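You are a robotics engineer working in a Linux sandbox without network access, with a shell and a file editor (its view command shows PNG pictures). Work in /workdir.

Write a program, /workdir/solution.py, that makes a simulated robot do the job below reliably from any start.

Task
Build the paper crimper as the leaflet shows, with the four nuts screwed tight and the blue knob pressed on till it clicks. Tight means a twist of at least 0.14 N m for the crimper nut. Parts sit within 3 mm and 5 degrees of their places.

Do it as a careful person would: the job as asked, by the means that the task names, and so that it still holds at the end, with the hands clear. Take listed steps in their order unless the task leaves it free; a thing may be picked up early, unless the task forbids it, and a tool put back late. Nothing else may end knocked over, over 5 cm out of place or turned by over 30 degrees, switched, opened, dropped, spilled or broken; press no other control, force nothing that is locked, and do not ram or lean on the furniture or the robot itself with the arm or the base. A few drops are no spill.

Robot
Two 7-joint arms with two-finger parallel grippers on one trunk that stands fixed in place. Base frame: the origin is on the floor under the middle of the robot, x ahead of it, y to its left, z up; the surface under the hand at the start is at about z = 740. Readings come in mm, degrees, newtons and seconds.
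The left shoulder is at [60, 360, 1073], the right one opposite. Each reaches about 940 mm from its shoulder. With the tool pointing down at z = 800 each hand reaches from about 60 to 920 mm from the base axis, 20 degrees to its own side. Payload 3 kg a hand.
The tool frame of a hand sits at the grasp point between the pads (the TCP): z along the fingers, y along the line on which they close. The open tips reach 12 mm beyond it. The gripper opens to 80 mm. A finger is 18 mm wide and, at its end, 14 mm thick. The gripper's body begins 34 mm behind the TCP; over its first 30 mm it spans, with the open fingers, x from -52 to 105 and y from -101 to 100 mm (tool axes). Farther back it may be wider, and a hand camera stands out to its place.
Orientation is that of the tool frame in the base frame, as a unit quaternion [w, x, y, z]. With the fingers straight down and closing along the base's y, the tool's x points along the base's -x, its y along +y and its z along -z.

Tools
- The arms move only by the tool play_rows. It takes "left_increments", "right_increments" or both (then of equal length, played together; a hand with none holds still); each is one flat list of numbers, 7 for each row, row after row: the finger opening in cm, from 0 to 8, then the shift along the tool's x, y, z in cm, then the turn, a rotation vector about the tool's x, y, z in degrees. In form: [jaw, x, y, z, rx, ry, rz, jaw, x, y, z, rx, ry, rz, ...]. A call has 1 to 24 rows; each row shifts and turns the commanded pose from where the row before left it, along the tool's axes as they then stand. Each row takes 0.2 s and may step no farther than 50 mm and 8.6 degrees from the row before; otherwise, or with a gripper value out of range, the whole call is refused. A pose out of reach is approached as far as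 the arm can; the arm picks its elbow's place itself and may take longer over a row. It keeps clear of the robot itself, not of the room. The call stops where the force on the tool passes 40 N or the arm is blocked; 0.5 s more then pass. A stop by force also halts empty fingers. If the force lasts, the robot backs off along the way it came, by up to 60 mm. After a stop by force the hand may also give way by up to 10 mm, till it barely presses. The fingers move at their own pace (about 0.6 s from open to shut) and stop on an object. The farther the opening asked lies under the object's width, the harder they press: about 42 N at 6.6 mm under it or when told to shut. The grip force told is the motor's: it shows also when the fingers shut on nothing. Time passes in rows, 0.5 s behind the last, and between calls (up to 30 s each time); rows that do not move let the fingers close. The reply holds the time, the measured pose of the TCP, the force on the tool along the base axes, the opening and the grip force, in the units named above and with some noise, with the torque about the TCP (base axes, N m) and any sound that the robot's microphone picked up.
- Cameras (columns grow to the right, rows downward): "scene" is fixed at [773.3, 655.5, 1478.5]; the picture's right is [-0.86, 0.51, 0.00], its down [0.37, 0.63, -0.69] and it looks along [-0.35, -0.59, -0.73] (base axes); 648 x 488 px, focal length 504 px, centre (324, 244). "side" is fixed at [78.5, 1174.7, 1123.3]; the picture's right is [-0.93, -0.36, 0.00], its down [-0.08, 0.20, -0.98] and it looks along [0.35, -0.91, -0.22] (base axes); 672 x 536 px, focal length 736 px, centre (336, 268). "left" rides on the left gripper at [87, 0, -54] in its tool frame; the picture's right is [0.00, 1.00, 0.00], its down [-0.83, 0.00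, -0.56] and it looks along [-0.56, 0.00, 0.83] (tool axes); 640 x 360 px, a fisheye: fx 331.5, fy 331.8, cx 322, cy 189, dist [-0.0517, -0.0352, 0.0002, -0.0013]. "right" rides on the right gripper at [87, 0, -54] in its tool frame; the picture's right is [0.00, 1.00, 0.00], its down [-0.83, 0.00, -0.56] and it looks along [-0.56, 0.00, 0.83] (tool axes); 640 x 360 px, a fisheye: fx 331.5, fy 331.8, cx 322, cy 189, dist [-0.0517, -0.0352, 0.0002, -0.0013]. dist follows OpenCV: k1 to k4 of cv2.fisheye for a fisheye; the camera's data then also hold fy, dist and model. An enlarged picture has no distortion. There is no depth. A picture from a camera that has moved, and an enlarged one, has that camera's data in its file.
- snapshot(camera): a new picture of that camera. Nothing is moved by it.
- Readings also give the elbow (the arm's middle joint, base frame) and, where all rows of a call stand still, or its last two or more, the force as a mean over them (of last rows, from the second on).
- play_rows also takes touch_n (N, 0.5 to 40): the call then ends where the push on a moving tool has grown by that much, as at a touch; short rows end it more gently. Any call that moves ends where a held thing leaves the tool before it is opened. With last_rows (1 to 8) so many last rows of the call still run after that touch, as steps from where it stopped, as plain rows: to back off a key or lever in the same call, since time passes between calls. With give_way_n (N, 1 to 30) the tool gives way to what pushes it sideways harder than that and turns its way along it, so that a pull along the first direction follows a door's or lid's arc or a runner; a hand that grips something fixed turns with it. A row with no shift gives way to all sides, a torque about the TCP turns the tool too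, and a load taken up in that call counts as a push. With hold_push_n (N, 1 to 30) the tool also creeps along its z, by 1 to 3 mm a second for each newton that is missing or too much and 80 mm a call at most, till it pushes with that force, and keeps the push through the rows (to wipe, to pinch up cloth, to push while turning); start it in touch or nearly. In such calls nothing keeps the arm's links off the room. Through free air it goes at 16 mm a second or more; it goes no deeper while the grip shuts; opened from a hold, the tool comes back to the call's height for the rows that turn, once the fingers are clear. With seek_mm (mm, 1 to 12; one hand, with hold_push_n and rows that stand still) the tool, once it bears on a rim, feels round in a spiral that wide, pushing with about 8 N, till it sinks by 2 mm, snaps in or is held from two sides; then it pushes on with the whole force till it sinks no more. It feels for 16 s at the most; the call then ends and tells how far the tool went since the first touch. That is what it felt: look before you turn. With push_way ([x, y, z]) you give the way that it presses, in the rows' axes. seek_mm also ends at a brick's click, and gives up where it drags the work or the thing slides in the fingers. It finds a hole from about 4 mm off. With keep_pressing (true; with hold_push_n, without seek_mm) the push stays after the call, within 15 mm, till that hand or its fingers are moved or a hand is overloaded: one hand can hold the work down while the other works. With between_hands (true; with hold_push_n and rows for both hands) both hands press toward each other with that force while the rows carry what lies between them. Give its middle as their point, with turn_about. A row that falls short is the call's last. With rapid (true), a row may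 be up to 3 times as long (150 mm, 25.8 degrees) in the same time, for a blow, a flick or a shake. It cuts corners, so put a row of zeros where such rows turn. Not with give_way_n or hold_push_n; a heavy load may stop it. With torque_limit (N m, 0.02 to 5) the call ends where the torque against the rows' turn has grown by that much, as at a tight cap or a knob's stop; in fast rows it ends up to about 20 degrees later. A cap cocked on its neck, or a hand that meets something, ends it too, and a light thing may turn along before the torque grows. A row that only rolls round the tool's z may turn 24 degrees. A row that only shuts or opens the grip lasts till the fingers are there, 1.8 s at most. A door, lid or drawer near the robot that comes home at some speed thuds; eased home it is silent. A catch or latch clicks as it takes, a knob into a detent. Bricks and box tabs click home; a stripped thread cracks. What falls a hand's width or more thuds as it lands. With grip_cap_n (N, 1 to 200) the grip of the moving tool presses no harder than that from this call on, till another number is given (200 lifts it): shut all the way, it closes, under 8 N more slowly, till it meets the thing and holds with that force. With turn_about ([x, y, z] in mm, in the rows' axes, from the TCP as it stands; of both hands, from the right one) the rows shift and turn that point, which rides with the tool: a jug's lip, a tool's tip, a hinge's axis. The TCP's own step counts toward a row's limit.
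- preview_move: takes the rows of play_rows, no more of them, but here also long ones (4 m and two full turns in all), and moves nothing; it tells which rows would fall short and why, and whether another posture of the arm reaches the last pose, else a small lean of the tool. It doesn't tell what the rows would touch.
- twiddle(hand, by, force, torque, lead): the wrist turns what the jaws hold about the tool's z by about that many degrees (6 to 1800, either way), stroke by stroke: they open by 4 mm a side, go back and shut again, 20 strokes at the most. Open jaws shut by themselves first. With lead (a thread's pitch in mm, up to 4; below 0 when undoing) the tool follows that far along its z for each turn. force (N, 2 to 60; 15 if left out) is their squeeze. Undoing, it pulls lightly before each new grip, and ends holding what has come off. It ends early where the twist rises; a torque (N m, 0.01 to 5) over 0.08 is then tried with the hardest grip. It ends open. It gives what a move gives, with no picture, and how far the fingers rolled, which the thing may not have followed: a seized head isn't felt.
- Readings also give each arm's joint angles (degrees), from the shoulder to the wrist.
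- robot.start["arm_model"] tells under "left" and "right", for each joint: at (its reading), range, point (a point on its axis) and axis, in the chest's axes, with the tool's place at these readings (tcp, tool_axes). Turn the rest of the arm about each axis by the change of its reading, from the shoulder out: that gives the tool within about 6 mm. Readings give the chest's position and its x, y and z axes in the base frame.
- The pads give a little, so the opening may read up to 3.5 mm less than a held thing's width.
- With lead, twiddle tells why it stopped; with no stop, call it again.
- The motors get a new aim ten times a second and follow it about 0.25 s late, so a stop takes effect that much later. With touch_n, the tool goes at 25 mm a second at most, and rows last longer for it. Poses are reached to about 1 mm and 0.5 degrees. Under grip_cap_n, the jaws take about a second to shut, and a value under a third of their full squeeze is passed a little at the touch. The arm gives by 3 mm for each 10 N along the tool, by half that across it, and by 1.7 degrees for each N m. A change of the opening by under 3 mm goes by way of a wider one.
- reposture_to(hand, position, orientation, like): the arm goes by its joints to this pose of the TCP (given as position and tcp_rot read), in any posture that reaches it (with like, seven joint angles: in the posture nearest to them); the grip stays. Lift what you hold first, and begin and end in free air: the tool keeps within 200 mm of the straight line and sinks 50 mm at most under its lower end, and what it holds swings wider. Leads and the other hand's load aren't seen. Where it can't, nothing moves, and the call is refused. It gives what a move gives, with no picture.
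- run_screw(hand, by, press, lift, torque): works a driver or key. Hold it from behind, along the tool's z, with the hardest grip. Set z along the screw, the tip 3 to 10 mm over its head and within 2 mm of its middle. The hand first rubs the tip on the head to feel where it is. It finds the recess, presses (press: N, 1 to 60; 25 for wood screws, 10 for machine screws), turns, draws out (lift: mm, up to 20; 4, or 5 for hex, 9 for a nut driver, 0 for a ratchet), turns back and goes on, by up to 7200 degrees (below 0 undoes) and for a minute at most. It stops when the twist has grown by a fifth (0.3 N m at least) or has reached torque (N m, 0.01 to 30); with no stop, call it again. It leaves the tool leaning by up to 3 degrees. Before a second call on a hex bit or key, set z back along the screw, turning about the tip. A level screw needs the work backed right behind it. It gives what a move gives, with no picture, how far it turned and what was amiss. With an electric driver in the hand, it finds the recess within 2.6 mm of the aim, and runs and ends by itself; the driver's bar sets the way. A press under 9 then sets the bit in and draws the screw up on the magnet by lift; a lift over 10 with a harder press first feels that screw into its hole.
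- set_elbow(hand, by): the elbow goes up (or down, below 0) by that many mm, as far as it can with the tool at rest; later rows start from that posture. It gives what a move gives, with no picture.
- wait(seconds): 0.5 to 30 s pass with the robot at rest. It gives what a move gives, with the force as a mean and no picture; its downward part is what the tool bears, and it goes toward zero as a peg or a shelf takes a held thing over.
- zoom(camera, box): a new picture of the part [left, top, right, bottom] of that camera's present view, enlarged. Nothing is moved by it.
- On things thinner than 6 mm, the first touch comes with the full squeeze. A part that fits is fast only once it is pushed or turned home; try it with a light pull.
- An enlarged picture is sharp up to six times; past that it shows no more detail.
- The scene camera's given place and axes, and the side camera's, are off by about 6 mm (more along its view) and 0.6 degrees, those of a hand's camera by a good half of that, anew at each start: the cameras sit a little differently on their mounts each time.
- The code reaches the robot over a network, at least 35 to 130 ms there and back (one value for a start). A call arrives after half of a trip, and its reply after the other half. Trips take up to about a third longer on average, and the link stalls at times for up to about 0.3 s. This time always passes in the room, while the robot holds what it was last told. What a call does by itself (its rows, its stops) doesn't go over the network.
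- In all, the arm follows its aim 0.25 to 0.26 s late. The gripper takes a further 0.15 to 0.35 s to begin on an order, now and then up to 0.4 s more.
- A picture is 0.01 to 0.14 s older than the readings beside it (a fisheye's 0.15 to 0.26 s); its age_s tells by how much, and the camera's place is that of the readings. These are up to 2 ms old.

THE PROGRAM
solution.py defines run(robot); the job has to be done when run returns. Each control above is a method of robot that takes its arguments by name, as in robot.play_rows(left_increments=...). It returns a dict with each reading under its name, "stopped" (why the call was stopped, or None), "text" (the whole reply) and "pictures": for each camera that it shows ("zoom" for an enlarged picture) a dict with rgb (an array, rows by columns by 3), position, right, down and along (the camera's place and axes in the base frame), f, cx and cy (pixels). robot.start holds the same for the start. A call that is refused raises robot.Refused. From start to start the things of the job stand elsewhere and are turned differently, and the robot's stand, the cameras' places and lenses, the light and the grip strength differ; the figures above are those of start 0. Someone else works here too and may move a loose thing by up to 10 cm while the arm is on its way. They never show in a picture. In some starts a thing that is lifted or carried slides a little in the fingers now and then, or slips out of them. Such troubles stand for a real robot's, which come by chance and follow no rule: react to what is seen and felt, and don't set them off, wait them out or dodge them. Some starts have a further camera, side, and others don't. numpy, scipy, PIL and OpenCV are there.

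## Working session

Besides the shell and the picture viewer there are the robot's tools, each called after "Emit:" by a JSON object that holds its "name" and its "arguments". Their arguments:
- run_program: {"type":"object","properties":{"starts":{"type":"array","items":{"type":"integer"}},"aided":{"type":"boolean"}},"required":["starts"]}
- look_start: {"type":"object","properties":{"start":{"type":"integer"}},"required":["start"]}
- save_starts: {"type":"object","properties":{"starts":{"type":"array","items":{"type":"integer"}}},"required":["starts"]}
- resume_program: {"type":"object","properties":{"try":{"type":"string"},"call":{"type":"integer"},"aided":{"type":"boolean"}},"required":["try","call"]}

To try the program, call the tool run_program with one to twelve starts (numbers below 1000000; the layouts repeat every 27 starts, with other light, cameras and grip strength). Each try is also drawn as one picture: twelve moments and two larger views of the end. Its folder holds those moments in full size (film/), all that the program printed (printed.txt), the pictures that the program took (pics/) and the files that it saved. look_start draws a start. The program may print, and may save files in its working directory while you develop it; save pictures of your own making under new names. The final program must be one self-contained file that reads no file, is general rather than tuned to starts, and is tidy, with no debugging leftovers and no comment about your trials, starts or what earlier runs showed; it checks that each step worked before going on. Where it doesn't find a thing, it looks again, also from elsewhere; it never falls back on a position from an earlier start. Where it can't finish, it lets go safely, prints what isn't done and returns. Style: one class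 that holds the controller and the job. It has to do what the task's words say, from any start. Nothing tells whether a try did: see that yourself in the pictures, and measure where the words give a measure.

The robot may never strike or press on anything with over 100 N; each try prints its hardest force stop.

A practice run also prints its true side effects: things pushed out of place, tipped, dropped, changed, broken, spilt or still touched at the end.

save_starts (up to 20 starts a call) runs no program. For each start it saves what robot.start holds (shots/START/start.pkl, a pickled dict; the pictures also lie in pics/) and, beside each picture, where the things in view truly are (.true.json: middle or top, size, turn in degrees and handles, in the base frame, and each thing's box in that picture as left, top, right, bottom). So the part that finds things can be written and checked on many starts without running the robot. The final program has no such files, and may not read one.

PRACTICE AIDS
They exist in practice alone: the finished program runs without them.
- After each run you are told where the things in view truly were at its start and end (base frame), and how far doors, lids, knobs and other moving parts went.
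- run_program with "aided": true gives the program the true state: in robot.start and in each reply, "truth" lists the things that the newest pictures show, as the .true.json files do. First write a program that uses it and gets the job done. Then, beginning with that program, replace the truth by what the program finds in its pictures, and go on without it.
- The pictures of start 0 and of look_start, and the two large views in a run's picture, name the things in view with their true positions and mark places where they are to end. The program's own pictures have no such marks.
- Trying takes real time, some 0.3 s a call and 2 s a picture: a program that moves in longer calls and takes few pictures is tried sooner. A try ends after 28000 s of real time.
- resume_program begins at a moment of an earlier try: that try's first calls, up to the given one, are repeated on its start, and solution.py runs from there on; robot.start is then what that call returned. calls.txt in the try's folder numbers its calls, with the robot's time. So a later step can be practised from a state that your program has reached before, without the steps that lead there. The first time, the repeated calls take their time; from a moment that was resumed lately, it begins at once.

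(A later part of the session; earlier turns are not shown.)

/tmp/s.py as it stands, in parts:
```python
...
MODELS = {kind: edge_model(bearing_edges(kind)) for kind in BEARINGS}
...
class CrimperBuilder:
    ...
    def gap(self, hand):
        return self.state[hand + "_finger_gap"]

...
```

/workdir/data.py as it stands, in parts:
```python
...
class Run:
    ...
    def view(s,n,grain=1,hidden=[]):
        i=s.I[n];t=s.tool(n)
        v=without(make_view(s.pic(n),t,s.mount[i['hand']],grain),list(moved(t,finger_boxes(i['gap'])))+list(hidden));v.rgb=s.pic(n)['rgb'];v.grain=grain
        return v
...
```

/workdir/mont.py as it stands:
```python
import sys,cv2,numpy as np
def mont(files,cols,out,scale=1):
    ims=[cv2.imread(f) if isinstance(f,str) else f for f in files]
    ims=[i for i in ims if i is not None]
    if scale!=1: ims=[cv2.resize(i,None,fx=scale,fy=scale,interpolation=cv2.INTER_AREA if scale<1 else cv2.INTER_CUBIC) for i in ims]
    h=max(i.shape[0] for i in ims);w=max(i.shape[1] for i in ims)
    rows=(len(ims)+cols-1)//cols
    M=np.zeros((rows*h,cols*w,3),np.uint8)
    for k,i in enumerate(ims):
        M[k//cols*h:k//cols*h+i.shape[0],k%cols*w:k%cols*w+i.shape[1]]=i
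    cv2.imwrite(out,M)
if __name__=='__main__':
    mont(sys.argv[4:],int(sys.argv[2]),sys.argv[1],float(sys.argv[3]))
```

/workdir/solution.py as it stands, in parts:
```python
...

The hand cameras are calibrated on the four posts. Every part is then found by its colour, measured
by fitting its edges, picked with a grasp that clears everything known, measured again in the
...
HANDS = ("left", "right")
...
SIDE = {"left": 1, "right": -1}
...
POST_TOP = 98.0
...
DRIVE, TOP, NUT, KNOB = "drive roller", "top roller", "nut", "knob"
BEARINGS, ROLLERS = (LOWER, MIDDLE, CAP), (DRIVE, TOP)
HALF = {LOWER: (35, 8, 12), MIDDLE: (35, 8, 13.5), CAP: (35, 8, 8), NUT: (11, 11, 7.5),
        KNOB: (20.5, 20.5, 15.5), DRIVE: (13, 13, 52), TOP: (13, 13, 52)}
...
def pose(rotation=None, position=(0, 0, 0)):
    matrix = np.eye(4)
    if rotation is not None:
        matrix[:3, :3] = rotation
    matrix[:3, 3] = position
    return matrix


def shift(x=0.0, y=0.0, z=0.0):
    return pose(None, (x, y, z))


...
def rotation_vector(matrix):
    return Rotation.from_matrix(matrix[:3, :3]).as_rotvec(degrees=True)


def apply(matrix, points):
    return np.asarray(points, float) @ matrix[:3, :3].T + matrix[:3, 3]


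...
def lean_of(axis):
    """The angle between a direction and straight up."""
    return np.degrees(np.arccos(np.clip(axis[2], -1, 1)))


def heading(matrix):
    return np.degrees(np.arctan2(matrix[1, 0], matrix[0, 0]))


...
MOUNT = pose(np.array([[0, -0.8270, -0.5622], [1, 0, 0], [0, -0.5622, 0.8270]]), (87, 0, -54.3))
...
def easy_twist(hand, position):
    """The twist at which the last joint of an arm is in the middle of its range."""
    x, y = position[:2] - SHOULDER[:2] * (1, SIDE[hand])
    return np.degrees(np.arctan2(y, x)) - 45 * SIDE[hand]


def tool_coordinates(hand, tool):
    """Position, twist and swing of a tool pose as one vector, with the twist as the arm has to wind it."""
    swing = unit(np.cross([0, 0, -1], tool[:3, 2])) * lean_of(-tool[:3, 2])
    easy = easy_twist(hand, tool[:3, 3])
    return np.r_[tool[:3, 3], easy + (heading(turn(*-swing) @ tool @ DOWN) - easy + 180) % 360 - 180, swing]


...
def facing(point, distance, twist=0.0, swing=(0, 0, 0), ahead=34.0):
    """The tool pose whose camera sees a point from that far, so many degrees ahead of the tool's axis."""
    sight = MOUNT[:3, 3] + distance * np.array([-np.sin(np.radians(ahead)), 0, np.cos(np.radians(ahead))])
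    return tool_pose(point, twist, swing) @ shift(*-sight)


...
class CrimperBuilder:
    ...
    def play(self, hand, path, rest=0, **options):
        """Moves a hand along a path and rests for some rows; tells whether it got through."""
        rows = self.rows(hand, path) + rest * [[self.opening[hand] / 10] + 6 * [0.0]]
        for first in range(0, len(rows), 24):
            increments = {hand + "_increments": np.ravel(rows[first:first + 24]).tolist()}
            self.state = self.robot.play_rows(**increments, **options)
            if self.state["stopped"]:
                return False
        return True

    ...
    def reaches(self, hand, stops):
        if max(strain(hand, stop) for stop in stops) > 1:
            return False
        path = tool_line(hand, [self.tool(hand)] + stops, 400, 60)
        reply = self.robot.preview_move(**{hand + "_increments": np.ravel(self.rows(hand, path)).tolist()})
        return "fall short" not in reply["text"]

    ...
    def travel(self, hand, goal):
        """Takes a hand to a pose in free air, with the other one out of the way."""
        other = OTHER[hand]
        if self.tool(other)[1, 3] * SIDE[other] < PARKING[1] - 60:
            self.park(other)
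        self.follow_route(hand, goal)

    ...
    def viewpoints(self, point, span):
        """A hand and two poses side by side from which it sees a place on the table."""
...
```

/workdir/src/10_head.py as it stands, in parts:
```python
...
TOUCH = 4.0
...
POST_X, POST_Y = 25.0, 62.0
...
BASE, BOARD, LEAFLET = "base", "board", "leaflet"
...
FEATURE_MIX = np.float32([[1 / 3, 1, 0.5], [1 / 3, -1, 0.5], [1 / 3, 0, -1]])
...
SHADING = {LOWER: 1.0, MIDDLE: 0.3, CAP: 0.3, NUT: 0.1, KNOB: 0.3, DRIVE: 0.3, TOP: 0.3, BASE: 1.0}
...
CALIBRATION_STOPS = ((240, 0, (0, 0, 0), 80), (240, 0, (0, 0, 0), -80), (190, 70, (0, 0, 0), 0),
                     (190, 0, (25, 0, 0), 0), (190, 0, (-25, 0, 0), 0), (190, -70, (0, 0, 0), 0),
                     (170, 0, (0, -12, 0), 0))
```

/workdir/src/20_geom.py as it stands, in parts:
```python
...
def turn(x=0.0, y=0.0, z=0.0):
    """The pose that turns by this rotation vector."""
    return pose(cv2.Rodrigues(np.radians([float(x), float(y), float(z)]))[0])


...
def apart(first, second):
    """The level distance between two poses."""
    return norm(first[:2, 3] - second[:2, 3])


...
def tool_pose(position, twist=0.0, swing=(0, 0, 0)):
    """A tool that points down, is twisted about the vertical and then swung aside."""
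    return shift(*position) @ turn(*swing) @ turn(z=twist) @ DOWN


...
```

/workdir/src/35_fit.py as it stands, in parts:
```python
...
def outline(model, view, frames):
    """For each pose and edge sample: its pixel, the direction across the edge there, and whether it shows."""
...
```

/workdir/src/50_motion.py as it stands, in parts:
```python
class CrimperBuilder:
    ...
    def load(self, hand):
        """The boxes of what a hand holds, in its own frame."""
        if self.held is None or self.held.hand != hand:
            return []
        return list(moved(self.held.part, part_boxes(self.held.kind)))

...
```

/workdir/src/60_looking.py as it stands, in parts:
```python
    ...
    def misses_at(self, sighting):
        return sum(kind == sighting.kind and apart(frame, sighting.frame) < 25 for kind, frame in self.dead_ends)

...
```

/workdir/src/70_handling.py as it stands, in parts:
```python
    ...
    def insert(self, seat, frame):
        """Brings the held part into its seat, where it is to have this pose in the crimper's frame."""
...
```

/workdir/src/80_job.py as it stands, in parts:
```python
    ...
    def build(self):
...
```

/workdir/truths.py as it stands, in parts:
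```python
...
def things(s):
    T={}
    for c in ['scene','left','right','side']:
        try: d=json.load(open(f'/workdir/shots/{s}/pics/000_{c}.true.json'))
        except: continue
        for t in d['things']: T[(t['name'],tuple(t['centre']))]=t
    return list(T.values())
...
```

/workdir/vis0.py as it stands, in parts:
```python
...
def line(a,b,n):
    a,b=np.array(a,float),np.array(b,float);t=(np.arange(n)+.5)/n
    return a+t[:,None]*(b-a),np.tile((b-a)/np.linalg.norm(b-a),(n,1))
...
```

```bash
cd /workdir; cat src/70_handling.py src/80_job.py
```

```text
    # ------------------------------------------------------------ planning

    def holds(self, kind, frame):
        """The ways to pick a part up that clear all fixed things, each with a cost."""
        fixed, loose, found = self.fixed_things(), self.loose_things(but=moved(frame, part_boxes(kind))), []
        for grasp, width, cost in grasps(kind):
            lean = lean_of(-(frame @ grasp)[:3, 2])
            if lean > 55 or abs((frame @ grasp)[2, 1]) > 0.35:
                continue
            shape = HAND_BODY + finger_boxes(width + FINGER_ROOM)
            for back in (0, 2.5, 5):
                tool = frame @ grasp @ shift(z=-back)
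                if clearance(moved(tool, shape), fixed) > 1.5:
                    cost += (lean / 45) ** 2 + back / 15 + max(0, 3 - clearance(moved(tool, shape), loose)) / 15
                    found += [SimpleNamespace(kind=kind, hand=hand, tool=tool, part=inv(tool) @ frame, width=width,
                                              cost=cost + strain(hand, tool), reached=None) for hand in HANDS]
                    break
        return found

    def release_height(self, hold, seat, frame):
        """How near to its seat the hand can bring a part before the hand touches anything."""
        shape, things = HAND_BODY + finger_boxes(hold.width + FINGER_ROOM), self.fixed_things()
        for height in np.arange(np.ceil(seat.engaged), -1, -1):
            if clearance(moved(self.base @ shift(*-seat.way * height) @ frame @ inv(hold.part), shape), things) < 2:
                return height + 1
        return 0

    def has_room(self, hold, goal, frame):
        """Whether a hand can bring a part into a goal and let go of it there."""
        if goal.seat:
            return self.release_height(hold, goal.seat, inv(self.base) @ frame) <= goal.seat.slide
        hand = list(moved(frame @ inv(hold.part), HAND_BODY + finger_boxes(hold.width + FINGER_ROOM)))
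        part = list(moved(frame, part_boxes(hold.kind)))
        return (clearance(hand, self.fixed_things()) > 2 and clearance(part, self.crimper()) > 15
                and clearance(hand + part, goal.neighbours) > 0)

    def choose(self, holds, goals):
        """The easiest hold, goal and pose of the part in it that the arm can manage, or None."""
        if not holds or not goals:
            return None
        targets = [(goal, goal.frame @ likeness) for goal in goals for likeness in likenesses(holds[0].kind)]
        frames, prices = np.array([frame for _, frame in targets]), np.array([goal.cost for goal, _ in targets])
        costs = []
        for hold in holds:
            tools = frames @ inv(hold.part)
            leans, strains = lean_of(-tools[:, :3, 2]), strain(hold.hand, tools)
            camera_high_enough = tools[:, 2, 0] > (-0.3 if goals[0].seat else -0.55)
            usable = (leans < 70) & (strains < 1) & camera_high_enough & (abs(tools[:, 2, 1]) < 0.35)
            costs.append(np.where(usable, hold.cost + prices + 1.2 * (leans / 45) ** 2 + strains, np.inf))
        costs, refusals = np.array(costs), 0
        for i, j in zip(*np.unravel_index(np.argsort(costs, axis=None)[:1500], costs.shape)):
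            hold, (goal, frame) = holds[i], targets[j]
            if costs[i, j] == np.inf or refusals > 30:
                break
            if hold.reached is False or not self.has_room(hold, goal, frame):
                continue
            hold.reached = hold.reached or self.reaches(hold.hand, [shift(z=50) @ hold.tool, hold.tool])
            tool = frame @ inv(hold.part)
            if hold.reached and self.reaches(hold.hand, [shift(z=100) @ tool, tool]):
                return hold, goal, frame
            refusals += 1
        return None

    def free_spots(self, kind, roll, neighbours):
        """Goals on the emptiest spots of the board for a part that is rolled so far from upright."""
        def cost_of(spot):
            things = neighbours + self.crimper()
            room = min(apart(spot, thing) - thing[3, :2].max() / 2 for thing in things)
            efforts = [strain(hand, tool_pose(spot[:3, 3], easy_twist(hand, spot[:3, 3]))) for hand in HANDS]
            return max(0, 110 - room) / 40 + max(efforts)

        spots = [self.board @ shift(x, y) for x in (-115, -65, -15, 35) for y in range(-120, 321, 40)]
        goals = []
        for spot, angle, tilt in product(sorted(spots, key=cost_of)[:4], range(0, 360, 30), (0, 15, -15)):
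            frame = spot @ turn(z=angle) @ turn(x=roll + tilt)
            goals.append(SimpleNamespace(frame=shift(z=spot[2, 3] - lowest_point(kind, frame)) @ frame, seat=None,
                                         cost=cost_of(spot) + abs(tilt) / 30, neighbours=neighbours))
        return goals

    def choose_spot(self, holds, neighbours):
        """A plan to put a part down on a free spot, as nearly upright as one move can turn it."""
        for roll in (0, 90, 180) if holds else ():
            if holds[0].kind not in ROLLERS or roll == 90:
                plan = self.choose(holds, self.free_spots(holds[0].kind, roll, neighbours))
                if plan:
                    return plan
        return None

    # ------------------------------------------------------------ handling

    def check_grip(self):
        if not -4.5 < self.gap(self.held.hand) - self.held.width < 2.5:
            raise RuntimeError(f"the {self.held.kind} is not held as it should be")

    def pick(self, hold):
        hand, kind = hold.hand, hold.kind
        closing = hold.tool[:3, 1]
        near = shift(*16 * unit(Z - closing * closing[2]))
        self.opening[hand] = 80
        self.travel(hand, shift(z=40) @ near @ hold.tool)
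        frame = hold.tool @ hold.part
        found = self.measure(hand, kind, frame, (1.5, 1.5, 0.7, 1, 1, 2))
        if found.score < 0.3 or apart(found.frame, frame) > 5:
            self.note(self.view_of(hand, self.picture(hand)))
            raise RuntimeError(f"the {kind} is no longer where it was")
        frame[:3, 3] = found.frame[:3, 3]
        grasp = frame @ inv(hold.part)
        self.opening[hand] = min(80, hold.width + FINGER_ROOM)
        self.move(hand, shift(z=22) @ near @ grasp, rest=1)
        if self.feel(hand, near @ grasp):
            self.feel(hand, grasp)
        if self.tool(hand)[2, 3] > grasp[2, 3] + 4:
            self.snags += list(moved(self.shifted(hand, -5 * Z), finger_boxes(self.gap(hand))))
            self.move(hand, shift(z=40) @ near @ grasp)
            raise RuntimeError(f"a finger met something beside the {kind}")
        hold.part[:3, 3] = (inv(self.tool(hand)) @ frame)[:3, 3] * (1, 0, 1)
        self.set_fingers(hand, 0)
        self.held, self.snags = hold, []
        self.sightings = [old for old in self.sightings if apart(old.frame, frame) > 10 + FOOTPRINT[kind][1]]
        self.move(hand, self.shifted(hand, 15 * Z), step=8)
        self.move(hand, self.shifted(hand, 45 * Z))
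        self.check_grip()

    def let_go(self):
        held, self.held = self.held, None
        self.set_fingers(held.hand, max(held.width, self.gap(held.hand)) + FINGER_ROOM)

    def put_down(self, frame):
        hand, kind, goal = self.held.hand, self.held.kind, frame @ inv(self.held.part)
        self.travel(hand, shift(z=45) @ goal)
        self.feel(hand, shift(z=-4) @ goal, 3)
        self.let_go()
        self.move(hand, self.shifted(hand, 60 * Z), step=20)
        self.sightings.append(SimpleNamespace(kind=kind, frame=shift(*frame[:2, 3], MAP[0, 0, 2]), score=1.1))

    def insert(self, seat, frame):
        """Brings the held part into its seat, where it is to have this pose in the crimper's frame."""
        held, hand = self.held, self.held.hand

        def aim(height):
            return self.base @ shift(*-seat.way * height) @ frame @ inv(held.part)

        def height_now():
            return (frame - inv(self.base) @ self.tool(hand) @ held.part)[:3, 3] @ seat.way

        def lookout():
            hover = aim(seat.engaged + 12)
            return shift(z=max(0, self.base[2, 3] + POST_TOP + 35 - hover[2, 3])) @ hover

        self.travel(hand, lookout())
        for attempt in range(3):
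            self.measure_base(hand)
            self.measure_held()
            release = self.release_height(held, seat, frame)
            if release > seat.slide + 3:
                raise RuntimeError(f"the {seat.kind} sits too badly in the fingers")
            way, depth = self.base[:3, :3] @ seat.way, release or -1.5
            self.move(hand, aim(seat.engaged + 12), step=25)
            if seat.kind == KNOB:
                self.back_up()
            if all(self.feel(hand, aim(seat.engaged + gap)) for gap in (8, 5, 2)):
                self.feel(hand, aim(depth))
            if attempt and height_now() > seat.engaged - 3:
                self.play(hand, [], rest=3, hold_push_n=8, seek_mm=3, push_way=(way @ self.tool(hand)[:3, :3]).tolist())
            if release + 3 < height_now() < seat.engaged - 3:
                self.feel(hand, self.shifted(hand, way * (height_now() - depth)), 2 * TOUCH)
            if seat.kind == KNOB and height_now() < seat.engaged - 3:
                self.press_till_click(hand, way)
            home = self.clicked if seat.kind == KNOB else height_now() < release + 4
            seat.filled = home and self.gap(hand) > held.width / 2
            if seat.filled:
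                self.let_go()
            self.move(hand, self.shifted(hand, -way * (seat.engaged + 12 - height_now())), step=15)
            if seat.kind == KNOB:
                self.move("left", self.shifted("left", 30 * way))
            self.move(hand, lookout())
            if seat.filled:
                return
            self.steady(hand)
        raise RuntimeError(f"the {seat.kind} does not go into its place")

    def back_up(self):
        """Sets the left fingertips against the far bearings, so that the knob's push does not move the base."""
        def against(distance):
            return self.base @ tool_pose((0, POST_Y + distance, 46), -90, (-60, 0, 0)) @ turn(z=180)

        self.opening["left"], self.clicked = 24, False
        self.go("left", against(45))
        self.move("left", against(15), step=2, touch_n=3)

    def press_till_click(self, hand, way):
        for force in (15, 28):
            if not self.clicked:
                self.move(hand, self.shifted(hand, 15 * way), step=1.5, touch_n=force)

    def tighten(self, seat):
        """Runs a nut down its thread until it is tight, and sees that it has reached the cap."""
        seat.frame[2, 3], tight = TIGHT_NUT_Z, False

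        def over(height):
            return tool_pose(apply(self.base @ seat.frame, (0, 0, HALF[NUT][2] + height)))

        hand = min(HANDS, key=lambda one: strain(one, over(0)) + apart(self.tool(one), over(0)) / 2000)
        for _ in range(7):
            self.opening[hand] = ROUND_GRIP[NUT][2] + FINGER_ROOM
            self.travel(hand, over(40))
            self.measure_base(hand)
            height = self.height_in(hand, seat)
            if tight and height < 2:
                return
            if not all(self.feel(hand, over(max(height, 0) + gap)) for gap in (16, 8, 0)):
                continue
            self.state = self.robot.twiddle(hand=hand, by=1800, force=15, torque=TORQUE, lead=1.0)
            tight = "rose to the torque" in self.state["text"]
        raise RuntimeError("a nut does not get tight")

    # ------------------------------------------------------------ the job

    def get_ready(self):
        self.survey()
        for hand in HANDS:
            self.calibrate(hand)

    def add_part(self, seats):
        """Fetches a part and sets it into one of these seats, which is returned."""
        kind = seats[0].kind
        for _ in range(4):
            frame = self.find(kind)
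            holds = self.holds(kind, frame)
            goals = [SimpleNamespace(frame=self.base @ seat.frame, seat=seat, cost=0) for seat in seats if not seat.filled]
            plan = (self.choose([hold for hold in holds if kind != KNOB or hold.hand == "right"], goals)
                    or self.choose_spot(holds, self.loose_things(but=moved(frame, part_boxes(kind)))))
            if plan is None:
                self.dead_ends.append((kind, frame))
                continue
            hold, goal, frame = plan
            self.pick(hold)
            if goal.seat:
                self.insert(goal.seat, inv(self.base) @ frame)
                return goal.seat
            self.put_down(frame)
        raise RuntimeError(f"no {kind} can be taken up")

    def confirm(self, seat):
        """Sees that a part has reached its seat."""
        hand = min(HANDS, key=lambda one: apart(self.tool(one), self.base @ seat.frame))
        self.set_fingers(hand, 80)
        if abs(self.height_in(hand, seat)) > 3:
            raise RuntimeError(f"the {seat.kind} has not reached its place")

    def free_hands(self):
        """Puts down whatever is still held after a setback."""
        if self.held and self.gap(self.held.hand) < 3:
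            self.held = None
        if self.held:
            self.held.reached = True
            plan = self.choose_spot([self.held], self.loose_things()) or self.choose_spot([self.held], [])
            if plan is None:
                raise RuntimeError(f"there is no place for the {self.held.kind}")
            self.put_down(plan[2])

    def persist(self, step, *arguments):
        """Does a step, and after a setback does it again with free hands."""
        for attempts_left in range(6, -1, -1):
            try:
                self.free_hands()
                if attempts_left in (3, 1):
                    self.survey()
                return step(*arguments)
            except (RuntimeError, self.robot.Refused) as setback:
                if not attempts_left:
                    raise RuntimeError(setback) from setback

    def withdraw(self):
        for hand in HANDS:
            self.park(hand)

    def build(self):
        try:
            self.persist(self.get_ready)
            for seats in self.steps:
                for _ in seats:
                    seat = self.persist(self.add_part, seats)
                    self.persist(self.tighten if seat.kind == NUT else self.confirm, seat)
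                    seat.done = True
            print("The paper crimper is built.")
        except RuntimeError as setback:
            print(f"Stopped: {setback}. Not done:", ", ".join(seat.kind for seat in self.seats if not seat.done))
        try:
            self.persist(self.withdraw)
        except RuntimeError as setback:
            print(f"The hands are not clear: {setback}.")


def run(robot):
    CrimperBuilder(robot).build()
```

```bash
cd /workdir; ls runs | tail -20; ls runs/013_start0 | head -20; head -c 1500 runs/013_start0/calls.txt; echo; cat truths.py; sed -n 1,60p data.py; python -c "
import pickle
s=pickle.load(open('shots/0/start.pkl','rb'))
print({k:(type(v)) for k,v in s.items()})
print(s['text'])
"; cat shots/0/pics/*scene.true.json | head -c 1500
```

```text
005_start4
006_start2
007_start2
008_start2
009_start2
010_start2
011_start2
012_start2
013_start0
013_start10
013_start12
013_start15
013_start16
013_start18
013_start21
013_start3
013_start5
013_start6
013_start7
013_start8
cal_left0.png
cal_left1.png
cal_left2.png
cal_left3.png
cal_left4.png
cal_right0.png
cal_right1.png
cal_right2.png
cal_right3.png
cal_right4.png
calls.txt
film
film.png
index.pkl
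log.txt
mount.pkl
part0_0.png
part0_1.png
part0_raw.png
part10_0.png
1 1.9 s play_rows
2 3.5 s play_rows
3 3.5 s snapshot
4 5.1 s play_rows
5 5.2 s snapshot
6 7.0 s play_rows
7 8.7 s play_rows
8 8.8 s snapshot
9 10.4 s play_rows
10 10.5 s snapshot
11 12.9 s play_rows
12 12.9 s snapshot
13 14.6 s play_rows
14 14.6 s snapshot
15 16.5 s play_rows
16 16.6 s zoom
17 19.2 s play_rows
18 19.3 s zoom
19 22.7 s play_rows
20 22.8 s zoom
21 26.2 s play_rows
22 26.3 s zoom
23 29.3 s play_rows
24 29.4 s zoom
25 29.6 s preview_move
26 32.5 s play_rows
27 32.6 s zoom
28 33.8 s play_rows
29 33.9 s zoom
30 34.0 s snapshot
31 34.2 s preview_move
32 36.4 s play_rows
33 36.5 s zoom
34 37.7 s play_rows
35 37.8 s zoom
36 37.9 s snapshot
37 38.0 s preview_move
38 39.4 s play_rows
39 39.5 s zoom
40 40.7 s play_rows
41 40.8 s zoom
42 40.9 s snapshot
43 41.0 s preview_move
44 43.2 s play_rows
45 43.2 s zoom
46 44.6 s play_rows
47 44.7 s zoom
48 44.9 s snapshot
49 45.0 s preview_move
50 47.0 s play_rows
51 47.0 s zoom
52 48.2 s play_rows
53 48.3 s zoom
54 48.5 s snapshot
55 48.6 s preview_move
56 50.2 s play_rows
57 50.2 s zoom
58 51.7 s play_rows
59 51.7 s zoom
60 51.9 s snapshot
61 52.0 s preview_move
62 53.6 s play_rows
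63 53.7 s zoom
64 54.9 s play_rows
65 55.0 s zoom
66 55.1 s snapshot
67 55.3 s preview_move
68 56.6 s play_rows
69 56.7 s zoom
70 57.9 s play_rows
71 58.0 s zoom
72 58.1 s snapshot
73 58.3 s preview_move
74 58.4 s preview_move
75 61.2 s play_rows
76 64.0 s play_rows
77 64.0 s zoom
78 65.5 s play_rows
79 65.5 s zoom
80 65.7 s snapshot
81 65.8 s preview
import json,numpy as np
def things(s):
    T={}
    for c in ['scene','left','right','side']:
        try: d=json.load(open(f'/workdir/shots/{s}/pics/000_{c}.true.json'))
        except: continue
        for t in d['things']: T[(t['name'],tuple(t['centre']))]=t
    return list(T.values())
if __name__=='__main__':
  for s in range(27):
    T=things(s); g=lambda n:[t for t in T if n in t['name']][0]
    b=np.array(g('base')['centre'])
    P=[t for t in T if t['name'] in('lower bearing','middle bearing','bearing cap','crimper nut','winding knob')]
    def pts(t):
        a=np.radians(t['yaw']+90);c=np.array(t['centre'][:2])
        if 'bearing' in t['name']: return c+np.outer(np.linspace(-27,27,10),[np.cos(a),np.sin(a)]),8
        return c[None],t['size'][0]/2
    m=min((np.linalg.norm(pts(p)[0][:,None]-pts(q)[0],axis=2).min()-pts(p)[1]-pts(q)[1]) for i,p in enumerate(P) for q in P[:i])
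    print(s,len(P),b,'mingap %.0f'%m,'drive',np.array(g('drive')['centre'])-b,g('drive')['yaw'],'top',np.array(g('top r')['centre'])-b,g('top r')['yaw'],'knob',np.array(g('knob')['centre'])-b,'board',(np.array(g('board')['centre'])-b)[:2],'leaf',(np.array(g('leaf')['centre'])-b)[:2],g('leaf')['yaw'])
import pickle,glob,os,time
exec(''.join(open(f).read() for f in sorted(glob.glob('/workdir/src/[1-4]*.py'))))
from mont import mont
RUNS=sorted(glob.glob('/workdir/runs/013_start*'),key=lambda s:int(s.split('start')[1]))
KIND={'crimper nut':NUT,'winding knob':KNOB}
class Run:
    def __init__(s,d):
        s.d=d;idx,s.T=pickle.load(open(d+'/index.pkl','rb'));s.I={i['name']:i for i in idx};s.n=d.split('start')[1]
        s.mount={h:MOUNT for h in HANDS}
        if os.path.exists(d+'/mount.pkl'): s.mount=pickle.load(open(d+'/mount.pkl','rb'))
        s.bias={h:np.array(s.I['start_'+h]['pic']['position'])-(s.I['start_'+h]['tool']@MOUNT)[:3,3] for h in HANDS}
    def get(s,n): return [t for t in s.T if n in t['name']]
    def pic(s,n): return dict(s.I[n]['pic'],rgb=cv2.imread(f'{s.d}/{n}.png')[:,:,::-1].copy())
    def tool(s,n):
        i=s.I[n]; t=camera_of(i['pic'])@inv(MOUNT); t[:3,3]=i['tool'][:3,3]; return t
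    def view(s,n,grain=1,hidden=[]):
        i=s.I[n];t=s.tool(n)
        v=without(make_view(s.pic(n),t,s.mount[i['hand']],grain),list(moved(t,finger_boxes(i['gap'])))+list(hidden));v.rgb=s.pic(n)['rgb'];v.grain=grain
        return v
def draw(v,kind,frame,txt='',size=320):
    im=cv2.resize(v.rgb[:,:,::-1],None,fx=2/v.grain,fy=2/v.grain).copy()
    px,ac,sh=outline(MODELS[kind],v,frame[None])
    for p,a in zip(px[0][sh[0]],ac[0][sh[0]]):
        t=a[::-1]*(1,-1)*1.2
        cv2.line(im,tuple(np.int32((p+.5-t)*2*16-8)),tuple(np.int32((p+.5+t)*2*16-8)),(0,255,0) if kind!=BASE else (0,0,255),1,cv2.LINE_AA,4)
    if size: im=cv2.resize(im,(size,size*im.shape[0]//im.shape[1]),interpolation=cv2.INTER_AREA)
    cv2.putText(im,txt,(3,14),0,0.45,(255,255,255),1,cv2.LINE_AA)
    return im
def sheet(ims,cols,out):
    h=max(i.shape[0] for i in ims);w=max(i.shape[1] for i in ims)
    S=np.zeros((h*-(-len(ims)//cols),w*cols,3),np.uint8)
    for k,i in enumerate(ims): S[k//cols*h:k//cols*h+i.shape[0],k%cols*w:k%cols*w+i.shape[1]]=i
    cv2.imwrite(out,S)
{'stopped': <class 'NoneType'>, 'text': <class 'str'>, 't': <class 'float'>, 'left_position': <class 'list'>, 'left_tcp_rot': <class 'list'>, 'left_force': <class 'list'>, 'left_wrist_torque': <class 'list'>, 'left_finger_gap': <class 'float'>, 'left_grasp_force': <class 'float'>, 'left_joint angles': <class 'list'>, 'left_elbow': <class 'list'>, 'right_position': <class 'list'>, 'right_tcp_rot': <class 'list'>, 'right_force': <class 'list'>, 'right_wrist_torque': <class 'list'>, 'right_finger_gap': <class 'float'>, 'right_grasp_force': <class 'float'>, 'right_joint angles': <class 'list'>, 'right_elbow': <class 'list'>, 'chest position': <class 'list'>, 'chest axes': <class 'list'>, 'pictures': <class 'dict'>, 'arm_model': <class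 'dict'>}
t: 0.0
left_position: [451.2, 296.8, 1004.5]
left_tcp_rot: [0.0, 0.0, 1.0, 0.0]
left_force: [0.0, -0.1, -0.3]
left_wrist_torque: [-0.03, 0.04, 0.0]
left_finger_gap: 79.8
left_grasp_force: 0.0
left_joint angles: [4.4, -21.3, 4.8, 151.6, 2.3, 49.7, 7.4]
left_elbow: [19.8, 356.7, 1395.7]
right_position: [569.7, -139.9, 1041.5]
right_tcp_rot: [0.0, 0.0, 1.0, 0.0]
right_force: [0.5, 0.3, -0.2]
right_wrist_torque: [0.03, 0.02, 0.0]
right_finger_gap: 79.9
right_grasp_force: 0.0
right_joint angles: [18.7, 2.9, 4.7, 119.4, -0.3, 57.6, 23.5]
right_elbow: [152.1, -322.3, 1384.9]
chest position: [-0.1, -0.0, 1073.1]
chest axes: [[1.0, 0.0004, 0.0], [-0.0004, 1.0, 0.0], [0.0, 0.0, 1.0]]
{"time_s": 0.0, "things": [{"name": "lower bearing", "centre": [434.0, 193.0, 761.0], "size": [16.0, 70.0, 24.0], "yaw": 70.0, "tilt": 0, "foot_top_z": [749.0, 773.0], "box": [331, 278, 370, 297]}, {"name": "lower bearing", "centre": [582.0, 190.0, 761.0], "size": [16.0, 70.0, 24.0], "yaw": 96.0, "tilt": 0, "foot_top_z": [749.0, 773.0], "box": [258, 303, 297, 337]}, {"name": "drive roller", "centre": [438.0, -328.0, 768.0], "size": [26.0, 26.0, 174.0], "yaw": -177.0, "tilt": 90, "foot_top_z": [755.0, 781.0], "box": [218, 123, 250, 162]}, {"name": "middle bearing", "centre": [436.0, -31.0, 762.0], "size": [16.0, 70.0, 27.0], "yaw": -120.0, "tilt": 0, "foot_top_z": [749.0, 776.0], "box": [274, 208, 308, 222]}, {"name": "middle bearing", "centre": [365.0, 261.0, 753.0], "size": [16.0, 70.0, 27.0], "yaw": 177.0, "tilt": 0, "foot_top_z": [740.0, 767.0], "box": [388, 281, 418, 320]}, {"name": "top roller", "centre": [508.0, -315.0, 768.0], "size": [26.0, 26.0, 148.0], "yaw": -179.0, "tilt": 90, "foot_top_z": [755.0, 781.0], "box": [195, 136, 222, 172]}, {"name": "bearing cap", "centre": [427.0, 81.0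, 757.0], "size": [16.0, 70.0, 16.0], "yaw": 93.0, "tilt": 0, "foot_top_z": [749.0, 765.0], "box": [306, 237, 339, 261]}, {"name": "bearing cap", "centre": [727.0, 335.0, 748.0], "size": [16.0, 70.0, 16.0], "yaw": 130.0, "tilt": 0, "foot_top_z": [740.0, 756.0], "box": [219, 411, 251, 462]}, {"name": "crimper nut", "centre": [658.0, 211.0, 756.0], "size": [22.0, 22.0, 15.0], "yaw": -2.0, 
```

```bash
cd /workdir; python - <<'E'
import re
p='src/70_handling.py'
s=open(p).read()
s=s.replace("return self.base @ tool_pose((0, POST_Y + distance, 46), -90, (-60, 0, 0)) @ turn(z=180)","return self.base @ tool_pose((0, POST_Y + distance, 46), 90, (-60, 0, 0))")
open(p,'w').write(s)
E
cat kin0.py | head -60; python - <<'E'
import pickle
idx,T=pickle.load(open('/workdir/runs/013_start7/index.pkl','rb'))
for t in T: print(t)
E
```

```text
import numpy as np,pickle
from scipy.spatial.transform import Rotation as Rot
from lib0 import rz,ry,rx,DOWN
np.set_printoptions(precision=0,suppress=True,linewidth=170)
d=pickle.load(open('shots/2/start.pkl','rb'))
class Arm:
    def __init__(s,m,chest):
        s.at=np.array(m['at']);s.lim=np.array(m['range']);s.pt=np.array(m['point'])+chest;s.ax=np.array(m['axis']);s.p=np.array(m['tcp'])+chest;s.R=np.array(m['tool_axes']).T
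    def fk(s,q):
        R=np.eye(3);t=np.zeros(3);P=[];A=[]
        Rs=Rot.from_rotvec(s.ax*(q-s.at)[:,None],degrees=True).as_matrix()
        for i in range(7):
            P.append(R@s.pt[i]+t);A.append(R@s.ax[i])
            t=R@(s.pt[i]-Rs[i]@s.pt[i])+t;R=R@Rs[i]
        return R@s.p+t,R@s.R,np.array(P),np.array(A)
    def ik(s,p,R,q):
        q=np.array(q,float)
        for it in range(200):
            p0,R0,P,A=s.fk(q)
            e=np.r_[(p-p0)/300,Rot.from_matrix(R@R0.T).as_rotvec()]
            J=np.vstack([np.cross(A,p0-P).T/300,A.T])
            mid=s.lim.mean(1);half=(s.lim[:,1]-s.lim[:,0])/2;u=(q-mid)/half
            Jp=J.T@np.linalg.inv(J@J.T+1e-3*np.eye(6))
            dq=Jp@e-(np.eye(7)-Jp@J)@(u**7*.3+u*.02)*(it<180)
            q=np.clip(q+np.degrees(dq)*min(1,.3/abs(dq).max()),*s.lim.T)
        return q,np.linalg.norm(e),P
if __name__=='__main__':
    a=Arm(d['arm_model']['right'],np.array(d['chest position']))
    print(a.fk(np.array([22.9, 8.0, 6.4, 124.2, 11.4, 43.6, 111.1]))[:2])
    for b in ((448,-30),(548,20),(648,-30),(598,-180),(498,-180),(448,-80)):
        for name,R in (('up65',rz(-90)@ry(65)@DOWN),('up50',rz(-90)@ry(50)@DOWN),('dn35',rz(90)@ry(-35)@DOWN)):
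            for q7 in (100,-190,-50):
                q,e,P=a.ik(np.array([b[0],b[1]-125,787]),R,[10,20,10,110,-30,50,q7])
                if e<.01: print(b,name,q,round(e,3),'wrist',P[4],'elbow',P[3])
{'name': 'lower bearing', 'centre': [445.0, 127.0, 761.0], 'size': [16.0, 70.0, 24.0], 'yaw': -61.0, 'tilt': 0, 'foot_top_z': [749.0, 773.0]}
{'name': 'lower bearing', 'centre': [317.0, -106.0, 761.0], 'size': [16.0, 70.0, 24.0], 'yaw': 64.0, 'tilt': 0, 'foot_top_z': [749.0, 773.0]}
{'name': 'drive roller', 'centre': [338.0, -278.0, 768.0], 'size': [26.0, 26.0, 174.0], 'yaw': -177.0, 'tilt': 90, 'foot_top_z': [755.0, 781.0]}
{'name': 'middle bearing', 'centre': [384.0, 257.0, 762.0], 'size': [16.0, 70.0, 27.0], 'yaw': -77.0, 'tilt': 0, 'foot_top_z': [749.0, 776.0]}
{'name': 'middle bearing', 'centre': [309.0, 178.0, 762.0], 'size': [16.0, 70.0, 27.0], 'yaw': 23.0, 'tilt': 0, 'foot_top_z': [749.0, 776.0]}
{'name': 'top roller', 'centre': [408.0, -265.0, 768.0], 'size': [26.0, 26.0, 148.0], 'yaw': -179.0, 'tilt': 90, 'foot_top_z': [755.0, 781.0]}
{'name': 'bearing cap', 'centre': [314.0, 10.0, 757.0], 'size': [16.0, 70.0, 16.0], 'yaw': -109.0, 'tilt': 0, 'foot_top_z': [749.0, 765.0]}
{'name': 'bearing cap', 'centre': [537.0, 67.0, 757.0], 'size': [16.0, 70.0, 16.0], 'yaw': -153.0, 'tilt': 0, 'foot_top_z': [749.0, 765.0]}
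{'name': 'crimper nut', 'centre': [514.0, 412.0, 747.0], 'size': [22.0, 22.0, 15.0], 'yaw': 83.0, 'tilt': 0, 'foot_top_z': [740.0, 755.0]}
{'name': 'crimper nut', 'centre': [266.0, 87.0, 747.0], 'size': [22.0, 22.0, 15.0], 'yaw': -103.0, 'tilt': 0, 'foot_top_z': [740.0, 755.0]}
{'name': 'crimper nut', 'centre': [383.0, 349.0, 750.0], 'size': [22.0, 22.0, 15.0], 'yaw': -122.0, 'tilt': 54, 'foot_top_z': [734.0, 766.0]}
{'name': 'crimper nut', 'centre': [466.0, -150.0, 756.0], 'size': [22.0, 22.0, 15.0], 'yaw': 99.0, 'tilt': 0, 'foot_top_z': [749.0, 764.0]}
{'name': 'winding knob', 'centre': [557.0, -17.0, 764.0], 'size': [41.0, 41.0, 31.0], 'yaw': 166.0, 'tilt': 0, 'foot_top_z': [749.0, 780.0]}
{'name': 'paper crimper leaflet', 'centre': [716.0, -51.0, 873.0], 'size': [420.0, 193.0, 265.0], 'yaw': -88.0, 'tilt': 0, 'foot_top_z': [740.0, 1005.0]}
{'name': 'crimper base', 'centre': [448.0, -30.0, 798.0], 'size': [164.0, 96.0, 98.0], 'yaw': -90.0, 'tilt': 0, 'foot_top_z': [749.0, 847.0]}
{'name': 'paper crimper board', 'centre': [448.0, -30.0, 755.0], 'size': [740.0, 320.0, 30.0], 'yaw': -90.0, 'tilt': 0, 'foot_top_z': [740.0, 770.0]}
{'name': 'yellow baby t-shirt', 'centre': [890.0, 328.0, 771.0], 'corners': [[808.0, 401.0, 752.0], [837.0, 259.0, 747.0], [963.0, 277.0, 746.0], [964.0, 380.0, 749.0]], 'top_z': 847.0}
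```

```bash
cd /workdir; cat > dev.py <<'E'


# ================================================================ development harness
import time as _time, traceback as _tb, pickle as _pk
np.set_printoptions(precision=1, suppress=True, linewidth=200)
_LOG = open("log.txt", "w")
_NAMES = {NUT: "crimper nut", KNOB: "winding knob", BASE: "crimper base"}
class _Proxy:
    def __init__(s, r):
        s.r, s.start, s.Refused, s.t, s.n, s.truth = r, r.start, r.Refused, 0, 0, r.start.get("truth", [])
    def log(s, *a):
        print(f"[{s.n:4d} {s.t:6.1f}]", *a, file=_LOG, flush=True)
    def __getattr__(s, name):
        f = getattr(s.r, name)
        def call(**k):
            s.n += 1
            try: r = f(**k)
            except s.Refused as e:
                s.log("   REFUSED", name, str(e)[:300]); raise
            s.t = r.get("t", s.t)
            if r.get("truth"): s.truth = r["truth"]
            tx = r["text"]
            if name == "preview_move" and "fall short" in tx: s.log("   preview", list(k)[0][:5], tx[:260].replace("\n", " | "))
            if r.get("stopped"):
                h = [x for x in HANDS if x + "_increments" in k or k.get("hand") == x][0]
                s.log("   stopped:", str(r["stopped"])[:150], "at", np.array(r[h + "_position"]), "F", np.array(r[h + "_force"]))
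            extra = [l for l in tx.split("\n") if not l.startswith(("t:", "left_", "right_", "chest", "truth"))]
            if name not in ("preview_move", "zoom", "snapshot") and extra and not (r.get("stopped") and len(extra) == 1): s.log("   text", name, " | ".join(extra)[:400])
            return r
        return call

def _draw(v, kind, frame, name):
    im = np.exp(v.features @ inv(FEATURE_MIX * np.float32([SHADING.get(kind, 1), 1, 1]))) - 15
    im = cv2.resize(np.uint8(np.clip(im, 0, 255))[:, :, ::-1], None, fx=2, fy=2).copy()
    px, ac, sh = outline(MODELS[kind], v, frame[None])
    for p, a in zip(px[0][sh[0]], ac[0][sh[0]]):
        t = a[::-1] * (1, -1) * 1.2
        cv2.line(im, tuple(map(int, (p + .5 - t) * 32 - 8)), tuple(map(int, (p + .5 + t) * 32 - 8)), (0, 255, 0), 1, cv2.LINE_AA, 4)
    cv2.imwrite(name, im, [cv2.IMWRITE_JPEG_QUALITY, 85])

class Dev(CrimperBuilder):
    def log(s, *a): s.robot.log(*a)
    def true(s, kind, p):
        c = [t for t in s.robot.truth if t["name"] == _NAMES.get(kind, kind)]
        if not c: return ""
        t = min(c, key=lambda t: norm(np.array(t["centre"]) - p))
        return f"| err {p - t['centre']} tyaw {t['yaw']} ttilt {t.get('tilt')}"
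    def show(s, kind, f):
        p = apply(f, (0, 0, 49 if kind == BASE else -13 if kind == DRIVE else 0))
        return f"{f[:3, 3]} head {heading(f):.1f} lean {lean_of(f[:3, 2]):.1f} {s.true(kind, p)}"
    def picture(s, hand, points=None):
        p = super().picture(hand, points); s.last_pic = p
        return p
    def measure(s, hand, kind, guess, spread, axes=np.eye(4), hidden=()):
        f = super().measure(hand, kind, guess, spread, axes, hidden)
        s.log(f"  measure {hand} {kind} sc {f.score:.2f} d {f.frame[:3, 3] - guess[:3, 3]} r {rotation_vector(f.frame @ inv(guess))} ->", s.show(kind, f.frame))
        _draw(f.view, kind, f.frame, f"m{s.robot.n:04d}.jpg")
        _pk.dump(dict(n=s.robot.n, pic={k: v for k, v in s.last_pic.items() if k != "rgb"}, png=cv2.imencode(".png", s.last_pic["rgb"])[1], hand=hand, kind=kind, guess=guess, spread=spread, axes=axes, hidden=hidden,
                      tool=f.view.tool, mount=s.mount[hand], gap=s.gap(hand), frame=f.frame, truth=s.robot.truth), open(f"m{s.robot.n:04d}.pkl", "wb")) if KEEP else None
        return f
    def calibrate(s, hand):
        super().calibrate(hand)
        d = inv(MOUNT) @ s.mount[hand]
        s.log("calibrated", hand, d[:3, 3], np.round(rotation_vector(d) * 10), "base", s.show(BASE, s.base))
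    def survey(s):
        s.log("survey"); super().survey()
        s.log("surveyed base", s.show(BASE, s.base), "board", s.board[:3, 3], "leaflet", s.leaflet[:3, 3])
        s.log("  sightings", "; ".join(f"{x.kind[:8]} {x.frame[0, 3]:.0f},{x.frame[1, 3]:.0f} {x.score:.2f}" for x in sorted(s.sightings, key=lambda x: (x.kind, -x.score)) if x.score > .45))
    def inspect(s, x):
        f = super().inspect(x)
        s.log(f" inspect {x.kind} {x.frame[:2, 3]} sc {x.score:.2f} ->", None if f is None else s.show(x.kind, f))
        return f
    def choose(s, holds, goals):
        t0 = _time.process_time(); p = super().choose(holds, goals)
        if p is None: s.log(f" choose {len(holds)} holds {len(goals)} goals: none {_time.process_time() - t0:.1f}s")
        else:
            h, g, f = p; tool = f @ inv(h.part)
            s.log(f" choose {h.hand} w {h.width:.0f} cost {h.cost:.2f} pick {tool_coordinates(h.hand, h.tool)} place {tool_coordinates(h.hand, tool)} {'seat' if g.seat else 'SPOT'} {_time.process_time() - t0:.1f}s")
        return p
    def feel(s, hand, goal, force=TOUCH):
        ok = super().feel(hand, goal, force)
        s.log(f"   feel {ok} off {s.tool(hand)[:3, 3] - goal[:3, 3]} rot {rotation_vector(s.tool(hand) @ inv(goal))} F {np.array(s.state[hand + '_force'])}")
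        return ok
    def height_in(s, hand, seat):
        h = super().height_in(hand, seat); s.log(f"  height_in {h:.1f}"); return h
    def pick(s, hold):
        super().pick(hold); s.log(f" picked gap {s.gap(hold.hand)}")
    def let_go(s):
        s.log(f" let_go gap {s.gap(s.held.hand)} part", s.show(s.held.kind, s.tool(s.held.hand) @ s.held.part)); super().let_go()
    def tighten(s, seat):
        if SKIP_TIGHTEN and sum(x.done for x in s.seats if x.kind == NUT) >= SKIP_TIGHTEN - 1: return
        super().tighten(seat)
    def persist(s, step, *a):
        def logged(*a):
            s.log("STEP", step.__name__, (a[0][0] if isinstance(a[0], list) else a[0]).kind if a else "", f"cpu {_time.process_time():.0f} wall {_time.time() - _T0:.0f}")
            try: return step(*a)
            except (RuntimeError, s.robot.Refused) as e:
                s.log("SETBACK", e); s.setbacks = getattr(s, "setbacks", 0) + 1
                if s.setbacks > MAX_SETBACKS: raise KeyboardInterrupt
                raise
        if s.robot.t > MAX_T: raise KeyboardInterrupt
        return super().persist(logged, *a)

_T0 = _time.time()
def run(robot):
    d = Dev(_Proxy(robot))
    try: d.build()
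    except KeyboardInterrupt: print("dev stop")
    except Exception:
        d.log(_tb.format_exc()); print(_tb.format_exc()[-600:])
    print("setbacks", getattr(d, "setbacks", 0), "done", sum(x.done for x in d.seats), "t", d.robot.t)
E
cat > mk.sh <<'E'
#!/bin/bash
# mk.sh            -> clean solution.py ; mk.sh dev "OPTS" -> with harness
cd /workdir
cat src/[1-8]*.py > solution.py
if [ "$1" = dev ]; then echo -e "\nKEEP=True; SKIP_TIGHTEN=0; MAX_SETBACKS=8; MAX_T=1e9; $2" >> solution.py; cat dev.py >> solution.py; fi
python -c "import ast;ast.parse(open('solution.py').read())"; wc -l solution.py
E
chmod +x mk.sh
cat > fake.py <<'E'
"""Offline dry run of planning and control flow: ideal arms, true poses."""
import sys,os,glob,time,pickle
os.makedirs('/tmp/fake',exist_ok=True); os.chdir('/tmp/fake'); sys.path.insert(0,'/workdir')
from truths import things
exec(''.join(open(f).read() for f in sorted(glob.glob('/workdir/src/[1-8]*.py'))))
KEEP=False; SKIP_TIGHTEN=0; MAX_SETBACKS=8; MAX_T=1e9
exec(open('/workdir/dev.py').read())
KIND={'crimper nut':NUT,'winding knob':KNOB,**{k:k for k in BEARINGS+ROLLERS}}
class Robot:
    class Refused(Exception): pass
    def __init__(s,n):
        s.start=pickle.load(open(f'/workdir/shots/{n}/start.pkl','rb')); s.s=dict(s.start); s.s['text']=''
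    def play_rows(s,**k):
        s.s=dict(s.s)
        for h in HANDS:
            if h+'_increments' in k:
                T=pose(Rotation.from_quat(np.roll(s.s[h+'_tcp_rot'],-1)).as_matrix(),s.s[h+'_position'])
                rows=np.reshape(k[h+'_increments'],(-1,7)); assert 1<=len(rows)<=24
                for r in rows:
                    if norm(r[1:4])>5 or norm(r[4:])>8.6: raise s.Refused(str(r))
                    T=T@shift(*r[1:4]*10)@turn(*r[4:])
                s.s[h+'_position']=list(T[:3,3]); s.s[h+'_tcp_rot']=list(np.roll(Rotation.from_matrix(T[:3,:3]).as_quat(),1))
                s.s[h+'_finger_gap']=max(r[0]*10,s.width if r[0]==0 else 0)
                s.s['t']+=0.5+len(rows)*0.2
                s.s['text']='heard: snap' if k.get('touch_n',0)>10 else ''
        return s.s
    def preview_move(s,**k): return dict(s.s,text='ok')
    def twiddle(s,**k): return dict(s.s,text='rose to the torque')
def truth_frame(t):
    k=KIND[t['name']]; c=np.array(t['centre'])
    if k in BEARINGS: return shift(*c)@turn(z=t['yaw']+90)@turn(x=t['tilt'])
    if k in ROLLERS: return shift(*c+(0,13*(k==DRIVE),0))@turn(x=-90)
    return shift(*c)@turn(z=t['yaw'])@turn(x=t['tilt'])
class Fake(Dev):
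    def survey(s):
        s.log('survey')
        if s.base is not None: return
        T=things(s.n); g=lambda n:[t for t in T if n in t['name']][0]
        s.base=shift(*g('base')['centre'][:2],749); s.board=s.base.copy(); s.leaflet=shift(s.base[0,3]+168,g('leaflet')['centre'][1],740)
        s.parts=[SimpleNamespace(kind=KIND[t['name']],frame=truth_frame(t)) for t in T if t['name'] in KIND]
        s.sightings=[SimpleNamespace(kind=p.kind,frame=shift(*p.frame[:2,3],762)@turn(z=heading(p.frame) if p.kind not in ROLLERS else 90),score=.9) for p in s.parts]
    def calibrate(s,hand):
        s.level[hand]=749; middle=apply(s.base,(0,0,POST_TOP)); ahead = easy_twist(hand, middle) + 45 * SIDE[hand]
        for distance, twist, swing, aside in CALIBRATION_STOPS:
            stop = facing(middle, distance, ahead + twist, apply(turn(z=ahead), swing), 27) @ shift(y=aside)
            if s.reaches(hand,[stop]): s.travel(hand,stop)
            else: s.log('cal stop unreachable',hand,distance,twist)
    def measure(s,hand,kind,guess,spread,axes=np.eye(4),hidden=()):
        return SimpleNamespace(frame=guess.copy(),score=.8,view=SimpleNamespace(tool=s.tool(hand)))
    def inspect(s,x):
        kind=x.kind; span = max(HALF[kind]) + 18 + 20 * (kind in ROLLERS)
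        hand,stops=s.viewpoints(x.frame[:3,3],span,s.misses_at(x))
        if hand is None: s.log('NO VIEWPOINT'); return None
        for st in stops: s.travel(hand,st)
        s.cur=min((p for p in s.parts if p.kind==kind),key=lambda p:apart(p.frame,x.frame))
        s.log(' inspect',kind,s.cur.frame[:3,3],'lean',round(lean_of(s.cur.frame[:3,2])),hand)
        return s.cur.frame.copy()
    def pick(s,hold): s.robot.r.width=hold.width; super().pick(hold)
    def let_go(s): s.cur.frame=s.tool(s.held.hand)@s.held.part; super().let_go()
    def put_down(s,frame):
        super().put_down(frame); f=frame; s.spots+=1
        s.cur.frame=f
        if s.cur.kind not in ROLLERS and lean_of(f[:3,2])<25: s.cur.frame=shift(*f[:2,3],749+HALF[s.cur.kind][2])@turn(z=heading(f))
for n in map(int,sys.argv[1:]):
    _LOG=open(f'/tmp/fake/log{n}.txt','w')
    d=Fake(_Proxy(Robot(n))); d.n=n; d.spots=0; t0=time.time()
    try: d.build()
    except KeyboardInterrupt: pass
    print(n,'setbacks',getattr(d,'setbacks',0),'done',sum(x.done for x in d.seats),'spots',d.spots,'t',round(d.robot.t),'calls',d.robot.n,'cpu',round(time.time()-t0))
E
python fake.py 0; grep -v feel /tmp/fake/log0.txt | head -80
```

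```text
Stopped: no nut can be taken up. Not done: nut, nut, nut, knob
0 setbacks 7 done 9 spots 28 t 955 calls 847 cpu 58
[   0    0.0] STEP get_ready  cpu 1 wall 0
[   0    0.0] survey
[   2    2.3]    text play_rows 
[   3    4.4]    text play_rows 
[   4    5.1]    text play_rows 
[   6    6.4]    text play_rows 
[   7    7.1]    text play_rows 
[   9    9.4]    text play_rows 
[  10   10.1]    text play_rows 
[  12   13.0]    text play_rows 
[  13   13.7]    text play_rows 
[  15   15.6]    text play_rows 
[  16   16.3]    text play_rows 
[  18   19.2]    text play_rows 
[  19   19.9]    text play_rows 
[  21   22.6]    text play_rows 
[  22   23.3]    text play_rows 
[  24   26.4]    text play_rows 
[  25   29.1]    text play_rows 
[  26   29.8]    text play_rows 
[  28   31.1]    text play_rows 
[  29   31.8]    text play_rows 
[  31   34.1]    text play_rows 
[  32   34.8]    text play_rows 
[  34   37.7]    text play_rows 
[  35   38.4]    text play_rows 
[  37   40.3]    text play_rows 
[  38   41.0]    text play_rows 
[  40   43.9]    text play_rows 
[  41   44.6]    text play_rows 
[  43   47.3]    text play_rows 
[  44   48.0]    text play_rows 
[  44   48.0] STEP add_part lower bearing cpu 1 wall 0
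[  46   50.5]    text play_rows 
[  47   52.2]    text play_rows 
[  48   52.9]    text play_rows 
[  49   53.8]    text play_rows 
[  50   54.5]    text play_rows 
[  50   54.5]  inspect lower bearing [434. 193. 761.] lean 0 left
[  52   54.5]  choose left w 16 cost 0.01 pick [434. 193. 774. -20.   0.   0.   0.] place [548. -18. 788.  -0.   0.   0.   0.] seat 0.0s
[  53   55.6]    text play_rows 
[  54   56.3]    text play_rows 
[  55   57.2]    text play_rows 
[  56   58.9]    text play_rows 
[  57   60.2]    text play_rows 
[  58   61.3]    text play_rows 
[  59   62.2]    text play_rows 
[  60   62.9]    text play_rows 
[  60   62.9]  picked gap 16.000000000000007
[  61   65.2]    text play_rows 
[  62   65.9]    text play_rows 
[  63   66.6]    text play_rows 
[  64   67.3]    text play_rows 
[  65   68.0]    text play_rows 
[  66   71.5]    text play_rows 
[  66   71.5]  let_go gap 16.000000000000007 part [548. -18. 803.] head 180.0 lean 0.0 
[  67   72.6]    text play_rows 
[  68   74.1]    text play_rows 
[  68   74.1] STEP confirm lower bearing cpu 1 wall 0
[  69   75.2]    text play_rows 
[  69   75.2]   height_in 0.0
[  69   75.2] STEP add_part lower bearing cpu 1 wall 0
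[  71   76.5]    text play_rows 
[  72   77.2]    text play_rows 
[  73   78.1]    text play_rows 
[  74   78.8]    text play_rows 
[  74   78.8]  inspect lower bearing [582. 190. 761.] lean 0 left
[  76   78.8]  choose left w 16 cost 0.04 pick [582. 190. 774.   6.   0.   0.   0.] place [ 548. -142.  788. -180.    0.    0.    0.] seat 0.0s
[  77   79.9]    text play_rows 
[  78   80.6]    text play_rows 
[  79   81.5]    text play_rows 
[  80   83.2]    text play_rows 
[  81   84.5]    text play_rows 
[  82   85.6]    text play_rows 
[  83   86.5]    text play_rows 
[  84   87.2]    text play_rows 
[  84   87.2]  picked gap 16.000000000000007
[  85   92.5]    text play_rows 
[  86   93.6]    text play_rows 
[  87   94.3]    text play_rows 
```

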